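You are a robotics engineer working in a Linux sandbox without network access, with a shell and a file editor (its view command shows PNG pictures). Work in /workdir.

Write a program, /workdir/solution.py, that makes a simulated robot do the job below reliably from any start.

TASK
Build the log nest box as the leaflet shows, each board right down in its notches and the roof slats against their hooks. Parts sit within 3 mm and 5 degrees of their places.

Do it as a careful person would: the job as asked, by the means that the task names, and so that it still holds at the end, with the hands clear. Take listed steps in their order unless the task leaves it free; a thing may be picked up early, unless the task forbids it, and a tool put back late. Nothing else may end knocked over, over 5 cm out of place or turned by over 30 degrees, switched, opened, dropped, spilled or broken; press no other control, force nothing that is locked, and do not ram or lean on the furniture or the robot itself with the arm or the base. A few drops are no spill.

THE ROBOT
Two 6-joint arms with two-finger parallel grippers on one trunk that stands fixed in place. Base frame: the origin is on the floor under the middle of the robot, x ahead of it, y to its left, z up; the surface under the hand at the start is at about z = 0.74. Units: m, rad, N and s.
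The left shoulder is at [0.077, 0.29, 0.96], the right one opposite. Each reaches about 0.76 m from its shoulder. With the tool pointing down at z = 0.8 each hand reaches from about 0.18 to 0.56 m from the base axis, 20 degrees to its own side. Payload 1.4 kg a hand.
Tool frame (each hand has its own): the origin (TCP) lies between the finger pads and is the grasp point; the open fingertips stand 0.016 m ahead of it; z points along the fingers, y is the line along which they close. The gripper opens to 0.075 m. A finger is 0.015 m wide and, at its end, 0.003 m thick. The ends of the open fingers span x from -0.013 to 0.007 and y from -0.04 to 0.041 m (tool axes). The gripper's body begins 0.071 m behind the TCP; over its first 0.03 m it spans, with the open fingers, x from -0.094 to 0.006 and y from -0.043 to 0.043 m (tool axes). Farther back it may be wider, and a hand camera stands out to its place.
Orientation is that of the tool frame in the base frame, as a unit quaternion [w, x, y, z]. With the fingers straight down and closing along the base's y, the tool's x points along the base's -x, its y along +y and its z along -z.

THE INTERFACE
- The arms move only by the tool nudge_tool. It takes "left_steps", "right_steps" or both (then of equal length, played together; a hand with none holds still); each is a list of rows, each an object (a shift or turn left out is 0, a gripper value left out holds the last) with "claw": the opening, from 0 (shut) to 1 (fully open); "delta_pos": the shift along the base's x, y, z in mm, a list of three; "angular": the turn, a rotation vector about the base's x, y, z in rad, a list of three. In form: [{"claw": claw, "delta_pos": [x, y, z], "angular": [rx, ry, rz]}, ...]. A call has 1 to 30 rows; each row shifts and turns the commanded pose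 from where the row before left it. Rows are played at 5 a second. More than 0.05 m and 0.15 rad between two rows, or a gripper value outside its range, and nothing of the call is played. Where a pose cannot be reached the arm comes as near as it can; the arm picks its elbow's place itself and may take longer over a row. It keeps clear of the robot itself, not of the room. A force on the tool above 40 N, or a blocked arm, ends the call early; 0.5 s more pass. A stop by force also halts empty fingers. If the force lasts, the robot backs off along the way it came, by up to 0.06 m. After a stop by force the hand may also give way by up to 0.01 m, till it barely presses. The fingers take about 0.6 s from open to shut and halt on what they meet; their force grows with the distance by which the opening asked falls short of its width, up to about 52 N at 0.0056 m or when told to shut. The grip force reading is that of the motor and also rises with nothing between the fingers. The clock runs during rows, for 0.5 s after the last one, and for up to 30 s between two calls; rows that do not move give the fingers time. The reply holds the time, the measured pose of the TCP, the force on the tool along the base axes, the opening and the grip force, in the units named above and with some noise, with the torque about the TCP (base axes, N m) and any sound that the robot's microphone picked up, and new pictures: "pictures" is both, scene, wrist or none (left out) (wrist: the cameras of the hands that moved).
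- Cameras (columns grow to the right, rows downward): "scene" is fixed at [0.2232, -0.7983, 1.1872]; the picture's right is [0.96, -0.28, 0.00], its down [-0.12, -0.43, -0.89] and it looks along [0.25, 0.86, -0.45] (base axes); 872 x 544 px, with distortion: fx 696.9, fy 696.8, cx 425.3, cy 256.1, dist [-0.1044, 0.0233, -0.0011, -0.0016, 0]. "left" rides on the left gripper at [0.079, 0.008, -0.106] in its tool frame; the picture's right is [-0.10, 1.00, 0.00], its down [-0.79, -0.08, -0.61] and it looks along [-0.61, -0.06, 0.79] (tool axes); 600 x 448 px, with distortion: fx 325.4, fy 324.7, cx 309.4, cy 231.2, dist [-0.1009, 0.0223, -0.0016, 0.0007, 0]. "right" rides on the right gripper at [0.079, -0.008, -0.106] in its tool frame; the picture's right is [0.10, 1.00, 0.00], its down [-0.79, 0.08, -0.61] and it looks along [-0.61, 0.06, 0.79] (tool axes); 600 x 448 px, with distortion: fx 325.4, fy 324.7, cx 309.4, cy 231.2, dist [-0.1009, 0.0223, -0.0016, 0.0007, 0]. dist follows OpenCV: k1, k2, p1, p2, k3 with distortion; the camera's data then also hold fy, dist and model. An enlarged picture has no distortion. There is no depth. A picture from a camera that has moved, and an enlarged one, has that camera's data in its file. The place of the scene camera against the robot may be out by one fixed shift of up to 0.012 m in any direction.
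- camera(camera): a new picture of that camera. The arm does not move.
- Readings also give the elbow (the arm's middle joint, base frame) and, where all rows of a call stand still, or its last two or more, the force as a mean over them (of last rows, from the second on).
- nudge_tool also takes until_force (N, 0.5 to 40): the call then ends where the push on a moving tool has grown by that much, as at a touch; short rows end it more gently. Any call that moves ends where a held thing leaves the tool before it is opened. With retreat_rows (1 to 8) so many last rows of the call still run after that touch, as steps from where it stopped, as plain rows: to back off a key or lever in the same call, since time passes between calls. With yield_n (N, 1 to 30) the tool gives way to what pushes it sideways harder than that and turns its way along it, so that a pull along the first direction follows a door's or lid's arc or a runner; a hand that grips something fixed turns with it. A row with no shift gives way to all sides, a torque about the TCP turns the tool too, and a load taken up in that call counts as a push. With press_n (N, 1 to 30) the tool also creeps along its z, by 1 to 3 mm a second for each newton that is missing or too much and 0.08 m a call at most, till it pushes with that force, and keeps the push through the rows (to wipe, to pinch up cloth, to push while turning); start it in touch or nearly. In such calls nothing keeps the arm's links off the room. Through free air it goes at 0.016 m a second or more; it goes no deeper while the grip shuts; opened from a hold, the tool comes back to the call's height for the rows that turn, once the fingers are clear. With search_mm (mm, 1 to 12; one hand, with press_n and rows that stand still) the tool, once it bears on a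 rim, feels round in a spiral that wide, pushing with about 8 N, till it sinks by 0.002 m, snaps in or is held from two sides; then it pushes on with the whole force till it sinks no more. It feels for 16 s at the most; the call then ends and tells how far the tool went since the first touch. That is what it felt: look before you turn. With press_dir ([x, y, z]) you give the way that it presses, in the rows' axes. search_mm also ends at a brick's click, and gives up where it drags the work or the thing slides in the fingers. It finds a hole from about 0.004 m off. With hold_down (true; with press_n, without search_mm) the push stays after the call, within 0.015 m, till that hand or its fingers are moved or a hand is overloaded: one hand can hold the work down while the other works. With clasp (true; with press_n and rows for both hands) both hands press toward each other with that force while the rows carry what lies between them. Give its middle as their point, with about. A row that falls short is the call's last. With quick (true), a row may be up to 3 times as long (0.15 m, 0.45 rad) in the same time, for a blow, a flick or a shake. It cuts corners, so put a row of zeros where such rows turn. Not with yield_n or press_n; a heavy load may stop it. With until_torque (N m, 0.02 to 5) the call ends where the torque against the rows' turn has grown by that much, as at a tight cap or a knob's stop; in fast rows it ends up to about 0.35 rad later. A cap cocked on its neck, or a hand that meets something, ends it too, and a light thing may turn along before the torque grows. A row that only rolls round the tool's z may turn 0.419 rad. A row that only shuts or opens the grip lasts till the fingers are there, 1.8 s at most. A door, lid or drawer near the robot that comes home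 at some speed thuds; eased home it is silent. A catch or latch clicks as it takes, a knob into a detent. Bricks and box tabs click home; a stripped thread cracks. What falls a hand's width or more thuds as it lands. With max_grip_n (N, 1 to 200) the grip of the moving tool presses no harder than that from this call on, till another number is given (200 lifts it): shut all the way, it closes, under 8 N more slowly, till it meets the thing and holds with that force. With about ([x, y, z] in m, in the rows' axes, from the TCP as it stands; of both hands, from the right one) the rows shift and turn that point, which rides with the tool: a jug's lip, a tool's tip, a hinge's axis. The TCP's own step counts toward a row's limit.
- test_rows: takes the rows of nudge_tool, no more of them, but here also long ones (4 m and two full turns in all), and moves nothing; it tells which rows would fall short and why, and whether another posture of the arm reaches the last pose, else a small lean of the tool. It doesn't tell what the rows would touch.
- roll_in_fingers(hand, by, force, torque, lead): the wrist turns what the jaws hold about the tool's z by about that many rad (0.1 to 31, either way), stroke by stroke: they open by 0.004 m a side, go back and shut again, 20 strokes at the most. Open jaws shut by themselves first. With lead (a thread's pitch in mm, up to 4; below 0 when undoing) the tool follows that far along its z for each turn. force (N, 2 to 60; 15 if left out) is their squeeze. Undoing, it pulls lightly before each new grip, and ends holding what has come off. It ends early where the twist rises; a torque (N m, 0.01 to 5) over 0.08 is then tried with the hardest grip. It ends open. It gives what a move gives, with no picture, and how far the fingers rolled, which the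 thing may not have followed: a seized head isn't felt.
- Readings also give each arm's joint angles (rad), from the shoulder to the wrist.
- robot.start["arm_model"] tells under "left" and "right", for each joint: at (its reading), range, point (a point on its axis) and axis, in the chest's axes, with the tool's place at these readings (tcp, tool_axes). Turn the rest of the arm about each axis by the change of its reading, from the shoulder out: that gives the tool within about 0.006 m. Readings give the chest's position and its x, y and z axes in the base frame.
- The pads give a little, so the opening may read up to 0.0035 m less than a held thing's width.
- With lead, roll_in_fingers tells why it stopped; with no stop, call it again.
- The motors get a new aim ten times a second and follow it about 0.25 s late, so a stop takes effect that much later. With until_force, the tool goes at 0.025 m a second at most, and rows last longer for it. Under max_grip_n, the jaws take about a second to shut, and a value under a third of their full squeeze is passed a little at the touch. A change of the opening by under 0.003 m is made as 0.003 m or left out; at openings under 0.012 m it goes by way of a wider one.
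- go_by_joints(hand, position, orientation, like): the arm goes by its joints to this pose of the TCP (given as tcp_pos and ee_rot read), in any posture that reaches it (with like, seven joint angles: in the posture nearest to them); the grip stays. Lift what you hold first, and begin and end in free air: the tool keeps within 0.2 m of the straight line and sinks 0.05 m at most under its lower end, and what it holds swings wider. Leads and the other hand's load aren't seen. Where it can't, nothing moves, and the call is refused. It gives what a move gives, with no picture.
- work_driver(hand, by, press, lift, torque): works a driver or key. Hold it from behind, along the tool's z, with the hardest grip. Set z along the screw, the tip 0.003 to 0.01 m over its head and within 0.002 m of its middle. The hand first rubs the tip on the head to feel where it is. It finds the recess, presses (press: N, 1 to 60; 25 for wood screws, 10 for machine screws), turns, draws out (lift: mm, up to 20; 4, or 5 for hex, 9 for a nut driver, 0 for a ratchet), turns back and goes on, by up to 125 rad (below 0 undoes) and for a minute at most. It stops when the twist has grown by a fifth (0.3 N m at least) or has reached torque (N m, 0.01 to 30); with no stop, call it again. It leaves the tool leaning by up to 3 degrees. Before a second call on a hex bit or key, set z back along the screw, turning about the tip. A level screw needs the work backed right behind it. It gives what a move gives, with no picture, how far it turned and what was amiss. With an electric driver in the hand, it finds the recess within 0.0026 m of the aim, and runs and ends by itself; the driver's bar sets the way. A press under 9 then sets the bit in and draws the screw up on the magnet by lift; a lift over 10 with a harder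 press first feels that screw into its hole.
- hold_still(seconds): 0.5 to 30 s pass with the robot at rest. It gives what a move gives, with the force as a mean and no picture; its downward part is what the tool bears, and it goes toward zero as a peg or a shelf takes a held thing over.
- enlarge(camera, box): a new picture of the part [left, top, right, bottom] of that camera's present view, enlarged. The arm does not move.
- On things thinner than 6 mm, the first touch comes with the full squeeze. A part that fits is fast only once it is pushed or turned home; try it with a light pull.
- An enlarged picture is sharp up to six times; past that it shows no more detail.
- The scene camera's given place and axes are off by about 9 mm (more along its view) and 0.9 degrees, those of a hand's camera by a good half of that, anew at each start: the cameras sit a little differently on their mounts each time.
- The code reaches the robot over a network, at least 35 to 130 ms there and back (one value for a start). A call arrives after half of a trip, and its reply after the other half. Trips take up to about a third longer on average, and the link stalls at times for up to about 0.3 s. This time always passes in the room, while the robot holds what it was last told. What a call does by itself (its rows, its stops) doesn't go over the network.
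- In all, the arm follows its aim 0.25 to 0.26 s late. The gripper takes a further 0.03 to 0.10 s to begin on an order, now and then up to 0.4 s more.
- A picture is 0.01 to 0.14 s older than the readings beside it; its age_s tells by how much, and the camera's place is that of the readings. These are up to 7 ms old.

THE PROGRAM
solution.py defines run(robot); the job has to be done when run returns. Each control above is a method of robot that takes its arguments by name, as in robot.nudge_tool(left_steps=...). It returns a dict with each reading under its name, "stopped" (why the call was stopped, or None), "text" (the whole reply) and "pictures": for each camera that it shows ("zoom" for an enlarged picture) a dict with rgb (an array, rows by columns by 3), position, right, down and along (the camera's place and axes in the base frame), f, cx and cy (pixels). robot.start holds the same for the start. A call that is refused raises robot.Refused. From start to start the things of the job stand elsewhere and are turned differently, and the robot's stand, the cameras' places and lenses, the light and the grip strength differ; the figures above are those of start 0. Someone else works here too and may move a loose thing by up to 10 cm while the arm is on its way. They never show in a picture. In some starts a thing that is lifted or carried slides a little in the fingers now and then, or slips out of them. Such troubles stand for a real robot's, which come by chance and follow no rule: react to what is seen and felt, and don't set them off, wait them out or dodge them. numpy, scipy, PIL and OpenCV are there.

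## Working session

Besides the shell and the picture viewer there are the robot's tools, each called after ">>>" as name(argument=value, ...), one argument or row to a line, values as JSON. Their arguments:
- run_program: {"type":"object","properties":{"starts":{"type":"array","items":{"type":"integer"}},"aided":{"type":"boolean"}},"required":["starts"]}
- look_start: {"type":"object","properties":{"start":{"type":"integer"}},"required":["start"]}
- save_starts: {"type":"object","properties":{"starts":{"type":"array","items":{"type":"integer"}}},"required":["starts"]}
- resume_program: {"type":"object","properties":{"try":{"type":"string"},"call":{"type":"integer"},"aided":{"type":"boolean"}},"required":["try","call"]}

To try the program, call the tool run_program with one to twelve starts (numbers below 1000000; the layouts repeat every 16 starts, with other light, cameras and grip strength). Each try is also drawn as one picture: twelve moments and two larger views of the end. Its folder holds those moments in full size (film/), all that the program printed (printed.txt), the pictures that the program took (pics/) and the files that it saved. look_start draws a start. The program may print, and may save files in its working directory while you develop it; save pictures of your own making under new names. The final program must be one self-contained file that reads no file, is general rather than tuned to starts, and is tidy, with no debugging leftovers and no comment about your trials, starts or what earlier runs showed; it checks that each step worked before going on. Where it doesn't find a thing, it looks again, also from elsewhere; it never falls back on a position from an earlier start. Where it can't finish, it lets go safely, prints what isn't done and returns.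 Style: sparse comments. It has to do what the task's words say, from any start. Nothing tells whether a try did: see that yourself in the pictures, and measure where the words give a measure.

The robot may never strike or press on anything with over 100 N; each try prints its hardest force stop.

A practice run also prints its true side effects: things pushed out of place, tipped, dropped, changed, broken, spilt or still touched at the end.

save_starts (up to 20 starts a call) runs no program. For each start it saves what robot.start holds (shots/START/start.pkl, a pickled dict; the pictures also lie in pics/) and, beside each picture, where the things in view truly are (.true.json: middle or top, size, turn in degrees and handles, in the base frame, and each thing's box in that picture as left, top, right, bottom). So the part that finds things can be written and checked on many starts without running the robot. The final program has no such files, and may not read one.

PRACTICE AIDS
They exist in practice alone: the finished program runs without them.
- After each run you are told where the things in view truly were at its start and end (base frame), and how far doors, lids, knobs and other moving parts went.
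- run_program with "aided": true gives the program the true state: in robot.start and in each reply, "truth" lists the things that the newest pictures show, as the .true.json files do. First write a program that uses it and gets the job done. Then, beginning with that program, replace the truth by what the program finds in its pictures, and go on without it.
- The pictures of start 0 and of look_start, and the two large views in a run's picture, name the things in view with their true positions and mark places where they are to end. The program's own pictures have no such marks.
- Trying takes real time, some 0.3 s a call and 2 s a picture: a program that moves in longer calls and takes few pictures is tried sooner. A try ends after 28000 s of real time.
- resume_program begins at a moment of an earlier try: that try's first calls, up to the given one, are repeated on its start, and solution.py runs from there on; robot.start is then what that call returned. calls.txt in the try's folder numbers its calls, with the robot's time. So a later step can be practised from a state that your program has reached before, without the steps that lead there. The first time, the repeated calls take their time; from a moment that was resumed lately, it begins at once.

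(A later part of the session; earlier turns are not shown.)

```bash
cd /workdir && sed -n 1,340p src/h_build.py
```

```text
# ---------------------------------------------------------------- the job

ENTRY, JUT, PATIENCE, SIDEWAYS = 0.032, 0.0016, 14, (0, 1, 3, 4, 5)
LOOKOUTS = [(0.30, 0.12, 0.97, -25, 0), (0.42, 0.16, 0.97, -40, -10), (0.44, 0.36, 0.97, 20, -10), (0.26, 0.36, 0.97, 0, 0)]
REST = (0.22, 0.5, 0.97, 45, 0)
SPOTS = [np.array([x, y, MAT]) for x in (0.27, 0.42, 0.57) for y in np.arange(-0.42, 0.43, 0.14)]
NEARBY = np.array(list(itertools.product(np.arange(-3, 4) * 0.7 * MM, repeat=2)))


def stance(arm, x, y, z, yaw, lean):
    return level(x, arm.sign * y, z, arm.sign * yaw * DEG) @ DOWN @ turn(Y * lean * DEG)


def misfit(part, slot):
    """How a part on the floor is off its slot, in the slot's axes, and the twin pose that it is nearest to."""
    errors = [difference(inv(slot.local) @ part.local @ twin, np.eye(4)) for twin in part.shape.twins]
    k = np.argmin([norm(e[3:]) for e in errors])
    return errors[k], part.shape.twins[k]


def unseated(part):
    error = misfit(part, part.slot)[0]
    return norm(error[:3]) > 0.005 or norm(error[3:]) > 4 * DEG


@contextlib.contextmanager
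def attempt(arm, tool):
    """Makes the arm reluctant to go for this tool pose again if what follows fails."""
    try:
        yield
    except Slipped:
        arm.setbacks.append(tool)
        raise


class Builder:
    def __init__(self, robot):
        self.robot, self.bench = robot, Bench(robot)
        self.arms, self.belief, self.look = self.bench.arms, self.bench.belief, self.bench.look

    @property
    def floor(self):
        return max((p for p in self.bench.parts if p.shape is FLOOR), key=lambda p: p.trust, default=None)

    def sitting(self, slot):
        return next((p for p in self.bench.parts if p.slot is slot), None)

    def open_slots(self):
        return [slot for slot in SLOTS if not self.sitting(slot)]

    def loose(self, *shapes):
        return [p for p in self.bench.parts if p.shape in (shapes or PICKUPS) and not p.slot and p.trust > 15]

    def obstacles(self, *apart):
        return [p for p in self.bench.parts if not isinstance(p.parent, Arm) and p not in apart]

    def walls(self):
        return [self.floor] + [p for p in self.bench.parts if p.slot and p.shape is not SLAT]

    def coming(self, shape, stages=9):
        """What will have been added to the house, within so many stages, before a part of this shape has its turn."""
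        slots = list(itertools.takewhile(lambda s: s.shape is not shape, self.open_slots())) if self.floor else []
        return [Body(s.shape, self.floor.T @ s.local) for s in slots if s.stage < slots[0].stage + stages and shape is not FLOOR]

    # ------------------------------------------------------------ going and looking

    def travel(self, arm, goal, gap=None):
        hand, other = make_hand(round(max(arm.gap, gap or 0) / MM)), self.bench.other(arm)
        obstacles = self.obstacles() + other.bodies(other.T) + [other.held] * bool(other.held)
        stopped = arm.move(*find_route(arm, goal, hand, obstacles, self.bench.inland), gap=gap)
        if arm.held:
            self.belief.blur(arm.held, scatter((2, 0.1, 2), (0.3, 3, 0.2)))
            self.check_hold(arm)
        if stopped:
            raise Slipped(f"the {arm.side} arm was stopped: {stopped}")

    def park(self, arm):
        if norm(arm.T[:3, 3] - stance(arm, *REST)[:3, 3]) > 0.03:
            self.travel(arm, stance(arm, *REST))

    def make_way(self, arm, *places):
        """Parks the other arm unless it is well to its own side of these places."""
        other = self.bench.other(arm)
        if any(other.sign * (other.T[1, 3] - T[1, 3]) < 0.22 for T in places):
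            self.park(other)

    def watch(self, arm, part):
        """Looks at a part that one hand works on with the other hand's camera, which shows what the first cannot: depth."""
        other = self.bench.other(arm)
        tool = find_outlook(other, part, self.obstacles() + arm.bodies(arm.T))
        if tool is None:
            return False
        if norm(tool - other.T) > 0:
            if DEBUG: DEBUG('  outlook', tool)
            try:
                self.travel(other, tool, 0.075)
            except Slipped:
                other.setbacks.append(tool)
                return False
        before = part.T
        seen = self.bench.watch(other, part)
        if DEBUG: DEBUG('  watch', seen, difference(inv(before) @ part.T, np.eye(4)) / np.repeat([MM, DEG], 3))
        return seen

    def survey(self):
        for arm in self.arms:
            self.look(arm, fingers=True)
        for arm in self.arms:
            self.park(self.bench.other(arm))
            for lookout in LOOKOUTS:
                with contextlib.suppress(Slipped):
                    self.travel(arm, stance(arm, *lookout))
                self.look(arm, search=True, fingers=True)
        self.bench.prune()
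        self.bench.last_lost = np.array([0.6, 0, MAT])
        if DEBUG: DEBUG('survey', *[s.name for s in self.bench.missing()])

    def inspect(self, spot):
        """Looks at a spot from close by with the hand that is better placed for it."""
        for distance in (0.23, 0.33):
            views = [find_vantage(arm, spot, distance, self.obstacles()) + (arm,) for arm in self.arms]
            _, tool, arm = min(views, key=lambda v: v[0] + 3 * bool(v[2].held))
            if DEBUG: DEBUG('inspect', spot / MM, arm.side, tool)
            if tool is not None:
                self.park(self.bench.other(arm))
                self.travel(arm, tool, None if arm.held else 0.075)
                self.look(arm, search=True)
                return

    def search(self):
        """Looks over the table until no part is missing, beginning where one was lost."""
        first, self.bench.last_lost = self.bench.last_lost, None
        spots = SPOTS if first is None else [np.r_[first[:2], MAT]] + sorted(SPOTS, key=lambda s: norm(s - first))
        for spot in spots:
            if not self.bench.missing():
                break
            self.inspect(spot)
        self.bench.prune()
        self.bench.last_lost = None

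    # ------------------------------------------------------------ taking and letting go

    def check_hold(self, arm):
        if arm.gap < arm.width - 0.005:
            part, arm.held = arm.held, None
            self.bench.forget(part)
            raise Slipped(f"a {part.shape.name} slipped out of the {arm.side} hand")

    def reach(self, hold, part, away):
        """Goes to a part, looks at it once more, and sets the fingers at it. Returns the tool's goal."""
        arm, grasp, twin = hold
        planned = part.T @ twin @ grasp.tool
        with attempt(arm, planned):
            self.travel(arm, away(planned, HOVER), grasp.opening)
        tool = planned
        for _ in range(3):
            seen = self.look(arm, focus=part)
            before, tool = tool, part.T @ twin @ grasp.tool
            if part not in seen or norm((tool - before)[:3, 3]) < 0.003:
                break
        if DEBUG: DEBUG('take', arm.side, part.shape.name, part.T, 'tool', tool, 'moved', difference(tool, planned)[:3] / MM)
        with attempt(arm, tool):
            if part not in seen:
                raise Slipped(f"the {part.shape.name} is not where it was")
        if norm(difference(tool, planned)[:3]) > 0.012:
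            raise Slipped(f"the {part.shape.name} has moved")
        arm.glide(away(tool, 0.03), away(tool, 0.011))
        for gain in (1.0, 0.8):
            if arm.miss(tool) > 0.0012:
                arm.allow_for_lag(gain)
                arm.glide(tool)
        return tool

    def grasp(self, hold, part, away):
        arm, grasp, twin = hold
        tool = self.reach(hold, part, away)
        with attempt(arm, tool):
            error = difference(inv(arm.T) @ part.T @ twin, inv(grasp.tool))
            if arm.miss(tool) < 0.005:
                arm.grip(0)
            if DEBUG: DEBUG('  gap', arm.gap / MM, error[:3] / MM, error[3:] / DEG)
            if not -0.004 < arm.gap - grasp.width < 0.003:
                arm.grip(grasp.opening)
                arm.glide(away(tool, HOVER))
                raise Slipped(f"the fingers missed the {part.shape.name}")
        local = nudged(inv(grasp.tool), error * [1, 0, 1, 0.3, 1, 0])
        self.bench.attach(part, arm, local, scatter((1.5, 0.3, 1.5), (1, 1.5, 0.4)))
        arm.held, arm.width, part.doubts, part.slot = part, arm.gap, 0, None

    def take(self, hold, part):
        self.make_way(hold.arm, part.T)
        self.grasp(hold, part, raised)
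        hold.arm.glide(raised(hold.arm.T, HOVER + 0.002))
        self.check_hold(hold.arm)

    def meeting(self, giver, part, local, gap, places):
        """Plans to pass a part on, given each arm's costs of placing it."""
        taker, shape = self.bench.other(giver), part.shape
        costs = closeness(shape, local, gap) + hold_costs(shape, places)[self.arms.index(taker)]
        if np.isinf(costs).all():
            return np.inf, None, None
        return find_meeting(giver, taker, shape, local, costs, self.obstacles(part), self.bench.peril)

    def hand_over(self, giver, tool, hold):
        part = giver.held
        self.make_way(giver, tool)
        with attempt(giver, tool):
            self.travel(giver, tool)
            self.look(giver)
            self.grasp(hold, part, backed)
        giver.held = None
        giver.grip(giver.width + 0.009)
        giver.glide(backed(giver.T, 1.5 * HOVER))
        self.belief.blur(part, scatter((2, 0.1, 2), (0.3, 3, 0.2)))
        self.park(giver)

    def release(self, arm, parent, margin, covariance):
        part, arm.held = arm.held, None
        self.bench.attach(part, parent, inv(parent.T) @ part.T if parent else part.T, covariance)
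        arm.grip(arm.width + margin)
        arm.glide(raised(arm.T, HOVER))
        return part

    def set_down(self, arm, T):
        """Stands what the hand holds on the mat."""
        self.make_way(arm, T)
        with attempt(arm, T @ inv(arm.held.local)):
            self.travel(arm, raised(T @ inv(arm.held.local), HOVER))
        self.look(arm)
        tool = T @ inv(arm.held.local)
        arm.glide(raised(tool, 0.015))
        arm.glide(raised(tool, -0.003), step=0.006)
        self.check_hold(arm)
        part = self.release(arm, None, 0.016, scatter((4, 4, 2), (1.5, 1.5, 2)))
        self.look(arm)
        if DEBUG: DEBUG('set down', part.T, T)

    def put_aside(self, arm):
        """Lays what the hand holds on a free part of the mat, if it can within reach of both hands."""
        part, other, obstacles = arm.held, self.bench.other(arm), self.obstacles() + self.coming(arm.held.shape)
        sites = sites_on_mat(np.arange(0.3, 0.53, 0.025), np.arange(-0.35, 0.36, 0.025), np.arange(0, 360, 20))
        poses = (sites[:, None, None] @ np.array(part.shape.rests)[:, None] @ part.shape.twins).reshape(-1, 4, 4)
        tools = poses @ inv(part.local)
        costs = strain(arm, tools, 0.008) + 4 * (tools[:, 2, 2] + 1) + 5 * np.abs(poses[:, 1, 3]) + 2 * self.bench.peril(poses)
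        poses, tools, costs = (a[np.isfinite(costs)] for a in (poses, tools, costs))
        costs += 6 * (1 - self.bench.bare(part, poses))
        some = np.flatnonzero(clearance(part.shape, poses, obstacles) > 0.015)
        if not len(some):
            raise Slipped(f"there is no room to lay the {part.shape.name} down")
        some = some[np.argsort(costs[some])]
        some = np.r_[some[:300], RANDOM.permutation(some[300:])[:300]]
        costs[some] += np.minimum(crowding(arm, arm.width + 0.02, tools[some], obstacles, MAT - 0.006), HOPELESS)
        some = some[np.argsort(costs[some])[:30]]
        costs[some] += [min(grasp_costs(other, part.shape, T, obstacles).min(), 4) for T in poses[some]]
        self.set_down(arm, poses[some[costs[some].argmin()]])

    def shoves(self, part):
        """The ways to push a part, each with its cost and that of taking the part afterwards."""
        shape, obstacles = part.shape, self.obstacles(part)
        for side, table in SHOVES.items():
            starts = np.array([grasp_costs(arm, shape, part.T, self.obstacles(), table) for arm in self.arms])
            for (k, twin), way in itertools.product(enumerate(shape.twins), (0.03, 0.05, 0.075, 0.1, 0.14)):
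                path = np.array([pushed(part.T @ twin, side, w) @ part.T for w in np.linspace(0, way, 5)])
                room = clearance(shape, path, obstacles)
                if np.isinf(starts[:, k]).all() or room.min() < min(room[0], 0) - 0.004:
                    continue
                stuck = 12 + 150 * max(0.25 - norm((path[-1] - self.floor.T)[:2, 3]), 0)
                after = min(grasp_costs(arm, shape, path[-1], bodies, PICKUPS).min() + more
                            for arm in self.arms for bodies, more in ((obstacles, 0), ([], stuck)))
                after += 20 * way + 2000 * max(0.01 - self.bench.inland(path[-1] @ shape.twins @ shift(0.07)).min(), 0)
                for arm, costs in zip(self.arms, starts[:, k]):
                    best = {shape: [table[shape][g] for g in np.argsort(costs)[:30]]}
                    costs = np.sort(costs)[:30] + sum(0.3 * grasp_costs(arm, shape, T, obstacles, best)[k] for T in path[2::2])
                    yield after + costs.min(), Hold(arm, best[shape][costs.argmin()], twin), part, side, way

    def shove(self, parts):
        """Pushes one of some parts that are hemmed in to where it can be taken, or at least away from the house."""
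        options = [option for part in parts for option in self.shoves(part) if option[0] < 2 * HOPELESS]
        if not options:
            raise Slipped(f"no {parts[0].shape.name} can be taken")
        _, hold, part, side, way = min(options, key=lambda option: option[0])
        if DEBUG: DEBUG('shove', _, side, way)
        arm = hold.arm
        self.make_way(arm, part.T)
        tool = self.reach(hold, part, raised)
        T, far = part.T @ hold.twin, way + clearance(arm.hand.shape, [tool], [part])[0]
        arm.glide(*[pushed(T, side, w) @ tool for w in np.linspace(0, far, 5)], step=0.008)
        arm.glide(raised(pushed(T, side, far - 0.008) @ tool, HOVER))
        self.bench.attach(part, None, pushed(T, side, way) @ part.T, scatter((8, 8, 0.5), (0.5, 0.5, 7)))
        self.look(arm)

    def site_floor(self):
        """Moves the floor to where both arms can build on it, unless it lies well enough."""
        floor = self.floor
        sites = sites_on_mat(np.arange(0.27, 0.5, 0.01), np.arange(-0.12, 0.13, 0.01), np.arange(0, 180, 7.5))
        clutter = 1500 * (1 - np.concatenate([self.bench.bare(floor, some) for some in np.array_split(sites, 20)]))
        some = np.argsort(clutter + RANDOM.uniform(0, 3, len(sites)))[:400]
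        some = some[clearance(FLOOR, sites[some], self.obstacles(floor)) > 0.008]
        sites = np.concatenate([[floor.T], sites[some]])
        picks = [grasp_costs(arm, FLOOR, floor.T, self.obstacles(floor)) for arm in self.arms]
        places = [reach_costs(arm, FLOOR, sites) for arm in self.arms]
        ways = np.array([a[:, None] + b[:, None] for a, b in zip(picks, places)]).swapaxes(0, 1)
        askew = floor.T[2, 2] < math.cos(1.3 * DEG)
        costs = site_costs(self.arms, sites, self.loose()) + np.r_[20 * askew, 4 + clutter[some] + 0.5 * ways[1:].min((1, 2, 3, 4))]
        best = costs.argmin()
        if DEBUG: DEBUG('sites', len(sites), floor.T, costs[0], sites[best], costs[best])
        if best:
            a, pick, place, g = np.unravel_index(ways[best].argmin(), ways[best].shape)
            self.take(Hold(self.arms[a], GRASPS[FLOOR][g], FLOOR.twins[pick]), floor)
            self.set_down(self.arms[a], sites[best] @ FLOOR.twins[place])
        self.bench.site = sites[best] @ FLOOR.twins[place] if best else floor.T

    # ------------------------------------------------------------ fitting parts into the house

    def supports(self, slot):
        """The two parts that a slot's part rests on."""
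        return [p for p in self.bench.parts if p.slot and p.slot.stage == min(slot.stage - 1, 5)]

    def seat(self, slot):
        """The slot's pose, following the play in the notches of the parts under it."""
        moved = np.zeros((2, 3))
        for part in itertools.filterfalse(unseated, self.supports(slot)):
            due, found = (inv(slot.local) @ T for T in (part.slot.local, part.local @ misfit(part, part.slot)[1]))
            end = int(due[0, 3] > 0)
            joint = np.array([0.104 * end - 0.052, 0, -0.015 * (slot.shape is BOARD)])
            moved[end] = apply(found @ inv(due), joint) - joint
        along, across = moved.mean(0)[:2] * [0.4 if slot.shape is SLAT else 1, 1]
        return self.floor.T @ slot.local @ level(along, across, 0, (moved[1, 1] - moved[0, 1]) / 0.104)

    def reseat(self):
        """Parts that were seen pressed out of their seats mostly fall back. Expects them there again, and returns them."""
        parts = [p for p in self.bench.parts if p.slot and unseated(p)]
        for part in parts:
            if DEBUG: DEBUG('  reseat', part.shape.name, part.slot.stage, misfit(part, part.slot)[0] / np.repeat([MM, DEG], 3))
            self.bench.attach(part, part.parent, part.slot.local, scatter(1.5, 1.5))
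        return parts

    def look_after_touch(self, arm, part, slot):
```

```bash
cd /workdir && sed -n 341,670p src/h_build.py
```

```text
        self.reseat()
        self.belief.blur(self.floor, scatter((0.7, 0.7, 0), (0, 0, 0.4)))
        self.belief.sway({p: min(p.local[2, 3] / 0.115, 1.2) for p in self.bench.family(self.floor)[1:]}, scatter((0.8, 0.8, 0), 0))
        for lower in self.supports(slot):
            self.belief.blur(lower, scatter((0.3, 0.4, 0.2), (0.8, 0.1, 0.2), lower.local))
        if arm.held:
            self.check_hold(arm)
            self.belief.blur(arm.held, scatter((1, 0.1, 1), (0.3, 1.5, 0.2)))
        floor = self.floor
        arm.flex(1, 0.4)
        self.look(arm)
        if floor is not self.floor:
            raise Slipped("the floor is not where it was")
        self.watch(arm, part)

    def verify(self, part, slot):
        """Marks a part as fitted if it lies in its seat; looks again from elsewhere before saying that it does not."""
        for again in range(3):
            if again:
                self.belief.blur(part, scatter(2.5, 2))
                self.inspect(part.T[:3, 3] + RANDOM.uniform(-0.03, 0.03, 3))
            off = difference(inv(self.seat(slot)) @ part.T @ misfit(part, slot)[1], np.eye(4)) + [0, 0, 1.5 * MM, 0, 0, 0]
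            if DEBUG: again and DEBUG('  again', off[:3] / MM, off[3:] / DEG, part.doubts)
            if not part.doubts and np.all(np.abs(off) < [0.003, 0.0025, 0.0037, 3.5 * DEG, 2 * DEG, 2 * DEG]):
                part.slot = slot
                return
        part.slot = None
        raise Slipped(f"the {part.shape.name} does not sit right")

    def placing_costs(self, arm, slot):
        """For each twin pose of the held part."""
        tools = self.floor.T @ slot.local @ arm.held.shape.twins @ inv(arm.held.local)
        return strain(arm, tools, -0.003) + np.minimum(crowding(arm, arm.width + 0.009, tools, self.walls(), least=0), 15)

    def approach(self, arm, tool):
        """Brings the held part close over its seat, once both have been seen."""
        part, floor = arm.held, self.floor
        self.travel(arm, tool(HOVER))
        for height in (ENTRY, None):
            seen = part in self.look(arm)
            if height:
                self.belief.blur(part, scatter((3, 0.1, 3), (0.3, 3, 0.2)))
            seen |= self.watch(arm, part)
            self.check_hold(arm)
            if DEBUG: self.floor and DEBUG('  hover' if height else '  entry', seen, difference(inv(tool(0) @ part.local) @ part.T, np.eye(4))[:3] / MM)
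            if not seen or floor.doubts or floor is not self.floor:
                raise Slipped(f"the {part.shape.name} or the house is not where it should be")
            if np.isinf(strain(arm, tool(0), -0.004)):
                raise Slipped(f"the {part.shape.name} cannot be set in as it is held")
            if height:
                arm.allow_for_lag(0.8)
                arm.glide(tool(height))
        for heights in ((28, 26, 24, 22), (19, 17), (14, 12)):
            arm.line_up(tool(0), heights)

    def wriggle(self, arm, tool):
        """Lowers the held part lightly. For as long as it stands on a rim, twists it to and fro and steers it to its place."""
        local = arm.held.local
        for angle in (0, 2, -2, 3, -3, 3, -3, 4, -4):
            stopped = arm.glide(tool @ local @ turn(Z * angle * DEG) @ inv(local), step=0.02 if angle else 0.006)
            off = (arm.held.T - tool @ local)[:3, 3]
            if DEBUG: DEBUG('  wriggle', angle, difference(inv(tool @ local) @ arm.held.T, np.eye(4)) / np.repeat([MM, DEG], 3))
            if stopped or off[2] < 0.006 or norm(off[:2]) > 0.006:
                break
            arm.trim[:2] -= 0.6 * off[:2]

    def press_home(self, arm, slot, tool):
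        """Lowers the held part. Where it catches on a rim, eases it up and tries a little to the side."""
        part, misses, engaged, aside = arm.held, [], 0, (0, 0)
        while len(misses) < 7:
            if part.shape is not SLAT:
                self.wriggle(arm, tool(0, aside))
            arm.glide(tool(-0.004 if part.shape is SLAT else -0.007, aside), step=0.006)
            self.look_after_touch(arm, part, slot)
            off = difference(inv(tool(0) @ part.local) @ part.T, np.eye(4))
            if DEBUG: DEBUG('  down', off[:3] / MM, off[3:] / DEG, 'play', (inv(self.floor.T @ slot.local) @ self.seat(slot))[:2, 3] / MM)
            height = off[2] + 0.05 * abs(off[4])
            engaged += height < 0.0065
            if self.floor.doubts or norm(off[:2]) > 0.007:
                break
            if engaged > 2 or height < 0.003 and (part.shape is not SLAT or abs(off[0] - 0.5 * MM) < 1.2 * MM):
                return
            misses.append(off[:2])
            aside = min(NEARBY, key=lambda a: (norm(a) / 0.0015) ** 2 + sum(2.5 * 0.5 ** (norm(a - m) / MM) ** 2 for m in misses))
            arm.allow_for_lag(0.9, SIDEWAYS)
            arm.glide(*[tool(height + 0.01, aside)] * 2, step=0.008)
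        arm.allow_for_lag(0.5, SIDEWAYS)
        arm.glide(raised(arm.T, HOVER - min(height, 0.02)))
        raise Slipped(f"the {part.shape.name} would not go down")

    def square(self, arm, slot):
        """Draws the house upright, within the play of its notches, by the part that is still held."""
        lean, start = (arm.held.T - self.floor.T @ slot.local)[:3, 3] * [1, 1, 0], arm.T
        arm.allow_for_lag(0, SIDEWAYS)
        for push in (0.0015, 0.003, 0.0045):
            if norm(lean) > 0.0008 and (lean + (arm.T - start)[:3, 3]) @ lean > 0.0002 * norm(lean):
                if DEBUG: DEBUG('  square', lean @ (self.floor.T @ slot.local)[:3, :3] / MM)
                arm.glide(pose(-lean * (1 + push / norm(lean)) - 0.002 * Z) @ start)

    def place(self, arm, slot):
        part = arm.held
        twin = part.shape.twins[self.placing_costs(arm, slot).argmin()]
        aim = shift(y=slot.spare) @ twin @ shift(-0.5 * MM if part.shape is SLAT else 0.2 * MM)

        def tool(height, aside=(0, 0)):
            return raised(self.seat(slot) @ aim @ shift(*aside) @ inv(part.local), height)

        self.make_way(arm, tool(0))
        with attempt(arm, tool(0)):
            self.approach(arm, tool)
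            self.press_home(arm, slot, tool)
        if part.shape is SLAT:
            self.release(arm, self.floor, 0.009, scatter((1.2, 3, 1.2), 1.2, slot.local))
            part.correct(np.r_[-misfit(part, slot)[0][1] * slot.local[:3, 1], 0, 0, 0])
        else:
            self.square(arm, slot)
            self.release(arm, self.floor, 0.016, scatter(1.2, 1.2))
        self.look_after_touch(arm, part, slot)
        if DEBUG: DEBUG('  placed', misfit(part, slot)[0][:3] / MM, misfit(part, slot)[0][3:] / DEG, part.doubts, self.floor.T)
        if part.shape is SLAT and not part.doubts and 0.0026 < abs(misfit(part, slot)[0][0]) < 0.015:
            self.tap(part, slot)
            self.look_after_touch(arm, part, slot)
        self.verify(part, slot)

    def tap(self, part, slot):
        """Pushes in the end of a slat that sticks out, a little at a time."""
        error, twin = misfit(part, slot)
        twin = twin @ SLAT.twins[int(error[0] > 0)]
        costs = np.sum([[grasp_costs(arm, SLAT, part.T @ twin @ shift(way), obstacles, SHOVES[0])[0] for arm in self.arms]
                        for way, obstacles in ((0, self.obstacles()), (0.008, self.walls()))], 0)
        part.taps += 1
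        if np.isinf(costs.min()):
            return
        a, g = np.unravel_index(costs.argmin(), costs.shape)
        arm, toward = self.arms[a], (part.T @ twin)[:3, 0]
        self.make_way(arm, part.T)
        tool = self.reach(Hold(arm, SHOVES[0][SLAT][g], twin), part, raised)
        way = clearance(arm.hand.shape, [tool], [part])[0] - 0.002
        for _ in range(10):
            tool = pose(way * toward) @ tool
            arm.allow_for_lag(0.8)
            arm.glide(tool, step=0.004)
            self.belief.blur(part, scatter((1.5, 0.2, 0.1), 0.1, part.local))
            arm.flex(0.3, 0.1)
            self.look(arm)
            left = (self.floor.T @ slot.local - part.T)[:3, 3] @ toward
            if DEBUG: DEBUG('  tap', left / MM, clearance(arm.hand.shape, [arm.T], [part])[0] / MM, difference(arm.T, tool)[:3] @ (part.T @ twin)[:3, :3] / MM)
            if left < 0.0008:
                break
            way = min(0.7 * left, 0.0015)
        arm.glide(pose(-0.006 * toward) @ tool, raised(pose(-0.008 * toward) @ tool, HOVER))

    def choose(self, slots, parts):
        """The next slot to fill, the part for it, and each arm's costs of picking and placing it."""
        shape, stage, floor = slots[0].shape, slots[0].stage, self.floor
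        slots = [s for k, s in enumerate(slots) if s.stage == stage or s.shape is shape and k < len(parts)]
        picks = [np.array([grasp_costs(arm, shape, p.T, self.obstacles(p), PICKUPS) for p in parts]) for arm in self.arms]
        places = [np.array([grasp_costs(arm, shape, floor.T @ s.local, self.walls()) if s.stage == stage
                            else reach_costs(arm, shape, floor.T @ s.local) for s in slots]) for arm in self.arms]
        near = np.array([max(0.4 - norm(p.T[:2, 3] - floor.T[:2, 3]), 0) + 9 * (p.parent is floor) for p in parts])
        costs = transfer_costs([c.min(1) for c in picks], [c.min(1) for c in places])
        due = np.array([s.stage == stage for s in slots])
        dread = np.outer(near, [2 * s.stage - 20 for s in slots]) + 9 * HOPELESS * (costs >= HOPELESS) * due
        pairs = [(i, j) for i, j in zip(*linear_sum_assignment(costs + dread)) if due[j] and costs[i, j] < HOPELESS]
        if not pairs:
            return None
        i, j = max(pairs, key=lambda pair: near[pair[0]])
        if DEBUG: DEBUG('choose', shape.name, stage, costs[i, j])
        return slots[j], parts[i], [c[i] for c in picks], [c[j].min(0) for c in places]

    def fill(self, slot, part, picks, places):
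        """Takes a part so that it can go straight to its slot, or else to the other hand."""
        grasps, picks, count = PICKUPS[part.shape], np.array(picks), len(GRASPS[part.shape])
        onward = np.full(picks.shape[::2], 5 * HANDOVER)
        onward[:, :count] = np.minimum(places, 4 * HANDOVER)
        for a, g in zip(*np.unravel_index(np.argsort(picks.min(1), None)[:60], onward.shape)):
            if picks[a, :, g].min() + HANDOVER + 1 < (picks.min(1) + onward).min():
                meeting = self.meeting(self.arms[a], part, inv(grasps[g].tool), grasps[g].width, places)
                onward[a, g] = min(onward[a, g], HANDOVER + 0.5 * meeting[0])
        costs = picks + onward[:, None]
        a, twin, g = np.unravel_index(costs.argmin(), costs.shape)
        self.take(Hold(self.arms[a], grasps[g], part.shape.twins[twin]), part)
        self.deliver(self.arms[a], [slot])

    def deliver(self, arm, slots):
        """Fits the held part into one of these slots if this hold will do; else passes it on, or lays it down."""
        part = arm.held
        slots = [s for s in slots if s.shape is part.shape]
        if slots:
            costs = [self.placing_costs(arm, s).min() for s in slots]
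            places = [np.min([grasp_costs(a, part.shape, self.floor.T @ s.local, self.walls()) for s in slots], (0, 1))
                      for a in self.arms if min(costs) > HANDOVER]
            if min(costs) < np.min(places, initial=HOPELESS) + HANDOVER + 1:
                return self.place(arm, slots[np.argmin(costs)])
            self.look(arm)
            _, tool, hold = self.meeting(arm, part, part.local, arm.gap, places)
            if hold:
                return self.hand_over(arm, tool, hold)
        self.put_aside(arm)

    def remove(self, part):
        """Takes a part in the easiest way and lays it down where there is room."""
        costs = np.array([grasp_costs(arm, part.shape, part.T, self.obstacles(part), PICKUPS) for arm in self.arms])
        if np.isinf(costs.min()):
            return self.shove([part])
        a, twin, g = np.unravel_index(costs.argmin(), costs.shape)
        self.take(Hold(self.arms[a], PICKUPS[part.shape][g], part.shape.twins[twin]), part)
        self.put_aside(self.arms[a])

    def threatened(self, part):
        """Whether the growing house is about to put a part out of reach."""
        coming = self.coming(part.shape, 1)
        if not coming or norm(part.T[:2, 3] - self.floor.T[:2, 3]) > 0.24:
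            return False
        now, later = (np.min([grasp_costs(arm, part.shape, part.T, self.obstacles(part) + more, PICKUPS) for arm in self.arms])
                      for more in ([], coming))
        return later > max(now + 0.5, 3.2)

    def fetch(self, slots, parts):
        urgent = next(filter(self.threatened, self.loose()), None)
        if DEBUG: urgent and DEBUG('rescue', urgent.shape.name)
        if urgent:
            return self.remove(urgent)
        for _ in range(2):
            choice = self.choose(slots, parts)
            if choice:
                return self.fill(*choice)
            self.inspect(RANDOM.choice(parts).T[:3, 3])
            if not self.floor or not set(parts) <= set(self.loose()):
                return
        self.shove(parts)

    def strays(self):
        """What lies on the house without a seat or over an empty one, topmost first."""
        stage = min((s.stage for s in self.open_slots()), default=9)
        parts = [p for p in self.obstacles() if p.parent and (not p.slot or p.slot.stage > stage)]
        return sorted(parts, key=lambda p: (-KIT.index(p.shape), -p.T[2, 3]))

    def doubted(self):
        return [p for p in self.obstacles() if p.doubts and not self.bench.buried(p)]

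    def step(self):
        for part in self.reseat():
            self.inspect(part.T[:3, 3])
            self.verify(part, part.slot)
        holding, slots, strays = [arm for arm in self.arms if arm.held], self.open_slots(), self.strays()
        if self.doubted():
            part = max(self.doubted(), key=lambda p: p.T[2, 3])
            self.inspect(part.T[:3, 3])
            if part.doubts > (3 if part.parent else 7):
                self.bench.forget(part)
        elif holding:
            self.deliver(holding[0], [s for s in slots if s.stage == slots[0].stage and self.floor and not strays])
        elif not slots:
            for part in self.jutting():
                self.tap(part, part.slot)
        elif self.bench.last_lost is not None:
            self.search()
        elif strays and (strays[1:] or strays[0].slot or strays[0].shape is not slots[0].shape):
            self.remove(strays[0])
        elif not self.floor or not self.loose(slots[0].shape):
            self.search()
            if not self.floor or not self.loose(slots[0].shape):
                raise Slipped(f"no {slots[0].shape.name if self.floor else FLOOR.name} was found")
        elif len(self.bench.family(self.floor)) == 1 and norm(difference(self.floor.T, self.bench.site) * [1, 1, 1, 0.5, 0.5, 0.05]) > 0.012:
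            self.site_floor()
        else:
            self.fetch(slots, strays or self.loose(slots[0].shape))

    def jutting(self):
        slats = [p for p in self.bench.parts if p.slot and p.shape is SLAT]
        return [p for p in slats if abs(misfit(p, p.slot)[0][0]) > JUT + 0.3 * MM * p.taps]

    def whole(self):
        """Whether every part is in its place, once the house has been looked over from two sides."""
        for side in (-1, 1):
            if not self.open_slots():
                for part in self.bench.family(self.floor):
                    if part.shape is SLAT and side < 0:
                        self.belief.blur(part, scatter((1, 0.3, 0.2), 0.1, part.local))
                self.inspect(apply(self.floor.T, [0.03 * side, 0, 0.15]))
        if DEBUG: self.open_slots() or DEBUG('end', *[misfit(self.sitting(s), s)[0][:3] / MM for s in SLOTS[10:]])
        return not (self.open_slots() or self.jutting() or self.doubted() or any(unseated(self.sitting(s)) for s in SLOTS))

    def build(self):
        """Works on until the house is whole, or until many steps in a row have not brought it further."""
        fewest, patience = len(SLOTS), PATIENCE
        while patience:
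            patience -= 1
            try:
                if self.whole():
                    return
                self.step()
            except Exception as trouble:
                if DEBUG: DEBUG('TROUBLE', trouble if isinstance(trouble, Slipped) else print('BUG') or traceback.format_exc())
                print(trouble)
            if len(self.open_slots()) < fewest:
                fewest, patience = len(self.open_slots()), PATIENCE

    def lower(self, arm):
        """Brings what the hand holds straight down onto whatever is under it."""
        height = lowest(arm.held.shape, arm.held.T) - MAT
        arm.glide(shift(z=-height) @ arm.T, step=0.006, until_force=15)
        self.release(arm, None, 0.016, ANYHOW)

    def wind_up(self):
        """Lays down what is still held, takes the hands away and tells what is left undone."""
        for arm in sorted(self.arms, key=lambda a: bool(a.held)):
            for action in [self.put_aside] * 3 + [self.lower] + [self.park] * 2:
                    if arm.held or action == self.park:
                        action(arm)
        left = collections.Counter(slot.shape.name for slot in self.open_slots())
        print("Not in place: " + ", ".join(f"{n} {name}" for name, n in left.items()) if left else "The nest box is built.")


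def run(robot):
    builder = Builder(robot)
    try:
        builder.survey()
        builder.build()
    finally:
        builder.wind_up()
```

```bash
cd /workdir && cat tmp/ed.py tmp/n.py tmp/fin.py tmp/keep.sh tmp/lk.py tmp/ep.py tmp/st.py; ls runs | tail -40
```

```text
def sub(f,a,b,n=1):
    f='/workdir/src/'+f; s=open(f).read(); assert s.count(a)>=1,(f,a); open(f,'w').write(s.replace(a,b) if n==0 else s.replace(a,b,n))
def cut(f,a,b,new):
    f='/workdir/src/'+f; s=open(f).read(); i=s.index(a); j=s.index(b,i) if b else len(s); open(f,'w').write(s[:i]+new+s[j:])
"""n.py RUN [FIRST [LAST]] : compact notes"""
import re,sys
lo=int(sys.argv[2]) if len(sys.argv)>2 else 0; hi=int(sys.argv[3]) if len(sys.argv)>3 else 1e9
for l in open(f'/workdir/runs/{sys.argv[1]}/notes.txt'):
    m=re.match(r' *(\d+) ',l)
    if m and not lo<=int(m[1])<=hi or 'found' in l and m and int(m[1])<21: continue
    l=re.sub(r'(-?\d+\.\d)\d+',r'\1',re.sub(' +',' ',l.strip())); l=re.sub(r'(\d)\.0?(?=[ \]\)])',r'\1',l).replace('[ ','[').replace(' ]',']').replace('wall ','').replace(' tilt ',' t').replace('roof ','')
    print(l[:170])
"""fin.py NNN... : final true errors against the floor (mm), in slot axes, for the top boards, gables and slats; belief for the ridge"""
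exec(open('/workdir/tmp/dev.py').read())
import re
def final(truth):
    fl=next(t for t in truth if 'floor' in t['name'])
    F=level(*fl['centre'][:2],0.75,fl['yaw']*DEG)
    cs=[(s,apply(s.local,(s.shape.low+s.shape.high)/2)) for s in SLOTS]
    for it in range(2):
        E={}
        for t in truth:
            c=apply(inv(F),t['centre']); o=[(norm(c-p),k,c-p,p) for k,(s,p) in enumerate(cs) if s.shape.name in t['name']]
            if o: _,k,e,p=min(o,key=lambda a:a[0]); E[k]=(e,p,t)
        low=[(e,p) for k,(e,p,t) in E.items() if k<4 and norm(e)<.004]
        if it==0 and low: F=F@turn(Z*np.clip(np.mean([np.cross(p,e)[2]/norm(p[:2])**2 for e,p in low]),-.5*DEG,.5*DEG))@shift(*np.clip(np.mean([e for e,p in low],0)[:2]*.5,-.0005,.0005))
    return {k:e@SLOTS[k].local[:3,:3]/MM for k,(e,p,t) in E.items()}
if __name__=='__main__':
    for a in sys.argv[1:]:
        for d in sorted(glob.glob(f'/workdir/runs/{a}*')):
            run=d.split('/')[-1]; calls=load(run)[2]; T=[c[2]['truth'] for c in calls if c[0]=='enlarge' and 'truth' in c[2]]
            if not T: continue
            E=final(max(T[-2:][::-1],key=len)); end=[l for l in open(d+'/notes.txt') if ' end ' in l]
            B=[np.array(v.split(),float) for v in re.findall(r'\[([^\]]*)\]',end[-1])] if end else []
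            f=lambda v:'(%.1f %.1f %.1f)'%tuple(v)
            print(run[4:],len(E),'boards %.1f'%max(norm(e) for k,e in E.items() if k<10),'max %.1f'%max(map(norm,E.values())),*[f(E[k]) for k in sorted(E) if k>=10],'| bel',*['%.1f'%b[0] for b in B[2:-1]],*map(f,B[-1:]))
# copies the pictures of runs to where they last
for d in /workdir/runs/$1*; do k=/workdir/keep/$(basename $d); mkdir -p $k; cp $d/pics/*_zoom.png $k/; done; du -sh /workdir/keep
"""lk.py RUN:STATE:CALL,CALL ... : plain looks from a snapshot on, with overlays at some calls"""
exec(open('/workdir/tmp/ep.py').read())
def draw2(v,B,sc=1):
    global Edges
    E=Edges; Edges=lambda view,b:E(view,b,B.surroundings(view))
    try: return draw(v,B.parts,sc)
    finally: Edges=E
if __name__=='__main__' and sys.argv[0].endswith('lk.py'):
  ims=[]
  for a in sys.argv[1:]:
    run,n,want=a.split(':'); want=list(map(int,want.split(','))); VERBOSE=True; buf=[]; DEBUG=lambda *a:buf.append(a)
    def hook(J,arm,v,i,truth):
        if i in want:
            for b in buf[-4:]: show(i,*b)
            im=draw2(v,J.bench,448/v.size[1]*1.3); cv2.putText(im,run[9:]+':'+str(i),(5,20),0,.7,(0,0,255),2); ims.append(im)
        buf.clear()
        if i>=max(want): raise EOFError
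    print(episode(run,int(n),hook))
  mont(ims,2 if len(ims)<5 else 3)
"""episode(run, n, hook): replays one step from a snapshot with the present src"""
exec(open('/workdir/tmp/st.py').read())
load=functools.lru_cache(None)(load)
def states(run): return sorted(int(f.split('_')[-1][:-4]) for f in glob.glob(f'/workdir/runs/{run}/state_*'))
find_route=lambda arm,goal,*a:[goal]
plain_view,plain_look=Arm.view,Bench.look
def episode(run,n,hook,J=None):
    d,start,calls=load(run); J=J or state(run,n); at=[n]; f=Fake(start); last=[None]
    def kind(i):
        if i>=len(calls): raise EOFError
        c=calls[i]
        if c[0]=='enlarge': return 'look'
        rows=next(v for k,v in c[1].items() if 'steps' in k)
        return 'grip' if len(rows)==1 and 'claw' in rows[0] and norm(rows[0]['delta_pos'])<1e-6 else 'move'
    def advance():
        c=calls[at[0]]; arm=J.arms['right_steps' in c[1]]; arm.gap=c[2][arm.side+'_finger_gap']; arm.sense(arm.reading(c[2])); arm.command=arm.read; at[0]+=1
    def play(s,poses,gap=None,**k):
        while kind(at[0])=='move': advance()
    def grip(s,gap,**k):
        play(s,[])
        if kind(at[0])!='grip': raise EOFError
        advance()
    def view(s,spot=None):
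        play(s,[])
        if kind(at[0])!='look' or calls[at[0]][1]['camera']!=s.side: raise EOFError
        s.robot=f; f.pic=picture(d,calls,at[0]); at[0]+=1; last[0]=plain_view(s); return last[0]
    def look(arm,*a,**k):
        r=Bench.look(J.bench,arm,*a,**k); hook(J,arm,last[0],at[0],calls[at[0]-1][2].get('truth')); return r
    def watch(arm,*a,**k):
        r=Bench.watch(J.bench,arm,*a,**k); hook(J,arm,last[0],at[0],calls[at[0]-1][2].get('truth')); return r
    Arm.play,Arm.grip,Arm.view,J.look,J.bench.watch=play,grip,view,look,watch
    try: J.step()
    except EOFError: return 'diverged at %d'%at[0]
    except Slipped as e: return str(e)
def centre(p): return apply(p.T,(p.shape.low+p.shape.high)/2)
def error(J,p,truth):
    fl=[np.array(t['centre']) for t in truth if 'floor' in t['name']]; c=[np.array(t['centre']) for t in truth if p.shape.name in t['name']]
    if not fl or not c or not J.floor: return None
    e=min((centre(p)-centre(J.floor)-(k-fl[0]) for k in c),key=norm)
    return e if norm(e)<.012 else None
exec(open('/workdir/tmp/dev.py').read())
import io,base64,zlib
class Recorder: pass
exec(open('/workdir/tmp/hooks.py').read().split('FIRST = 0')[1].split('def snapshot')[0])
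def state(run,n):
    st=load(run)[1]
    if 'arm_model' not in st or 'left' not in st['pictures']: st=load('023_start33')[1]
    J=Builder(Fake(st)); J.bench=B=unpack(open(f'/workdir/runs/{run}/state_{n}.txt').read(),None); J.arms,J.belief,J.look=B.arms,B.belief,B.look; return J
_state=state
def state(run,n):
    J=_state(run,n)
    for a in J.arms:
        if not hasattr(a,'lens'): a.lens=(325.,np.array([305,228.]),np.array([600,448]))
    return J
_state2=state
def upgrade(J):
    for a in J.arms: a.adrift=getattr(a,'adrift',False)
    for p in J.bench.parts:
        p.taps=getattr(p,'taps',0)
        if not hasattr(p,'slot'): p.slot=min((s for s in SLOTS if s.shape is p.shape),key=lambda s:norm(misfit(p,s)[0][:3])) if p.fitted else None
    return J
def state(run,n): return upgrade(_state2(run,n))
035_start77
035_start78
035_start79
035_start80
035_start81
035_start82
035_start83
035_start84
035_start85
035_start86
035_start87
035_start88
036_start78
037_start78
038_start78
039_start82
039_start89
039_start90
039_start91
039_start92
039_start93
039_start94
039_start95
039_start96
039_start97
039_start98
039_start99
040_start82
041_start100
041_start101
041_start102
041_start103
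041_start104
041_start105
041_start106
041_start107
041_start108
041_start109
041_start110
041_start111
```

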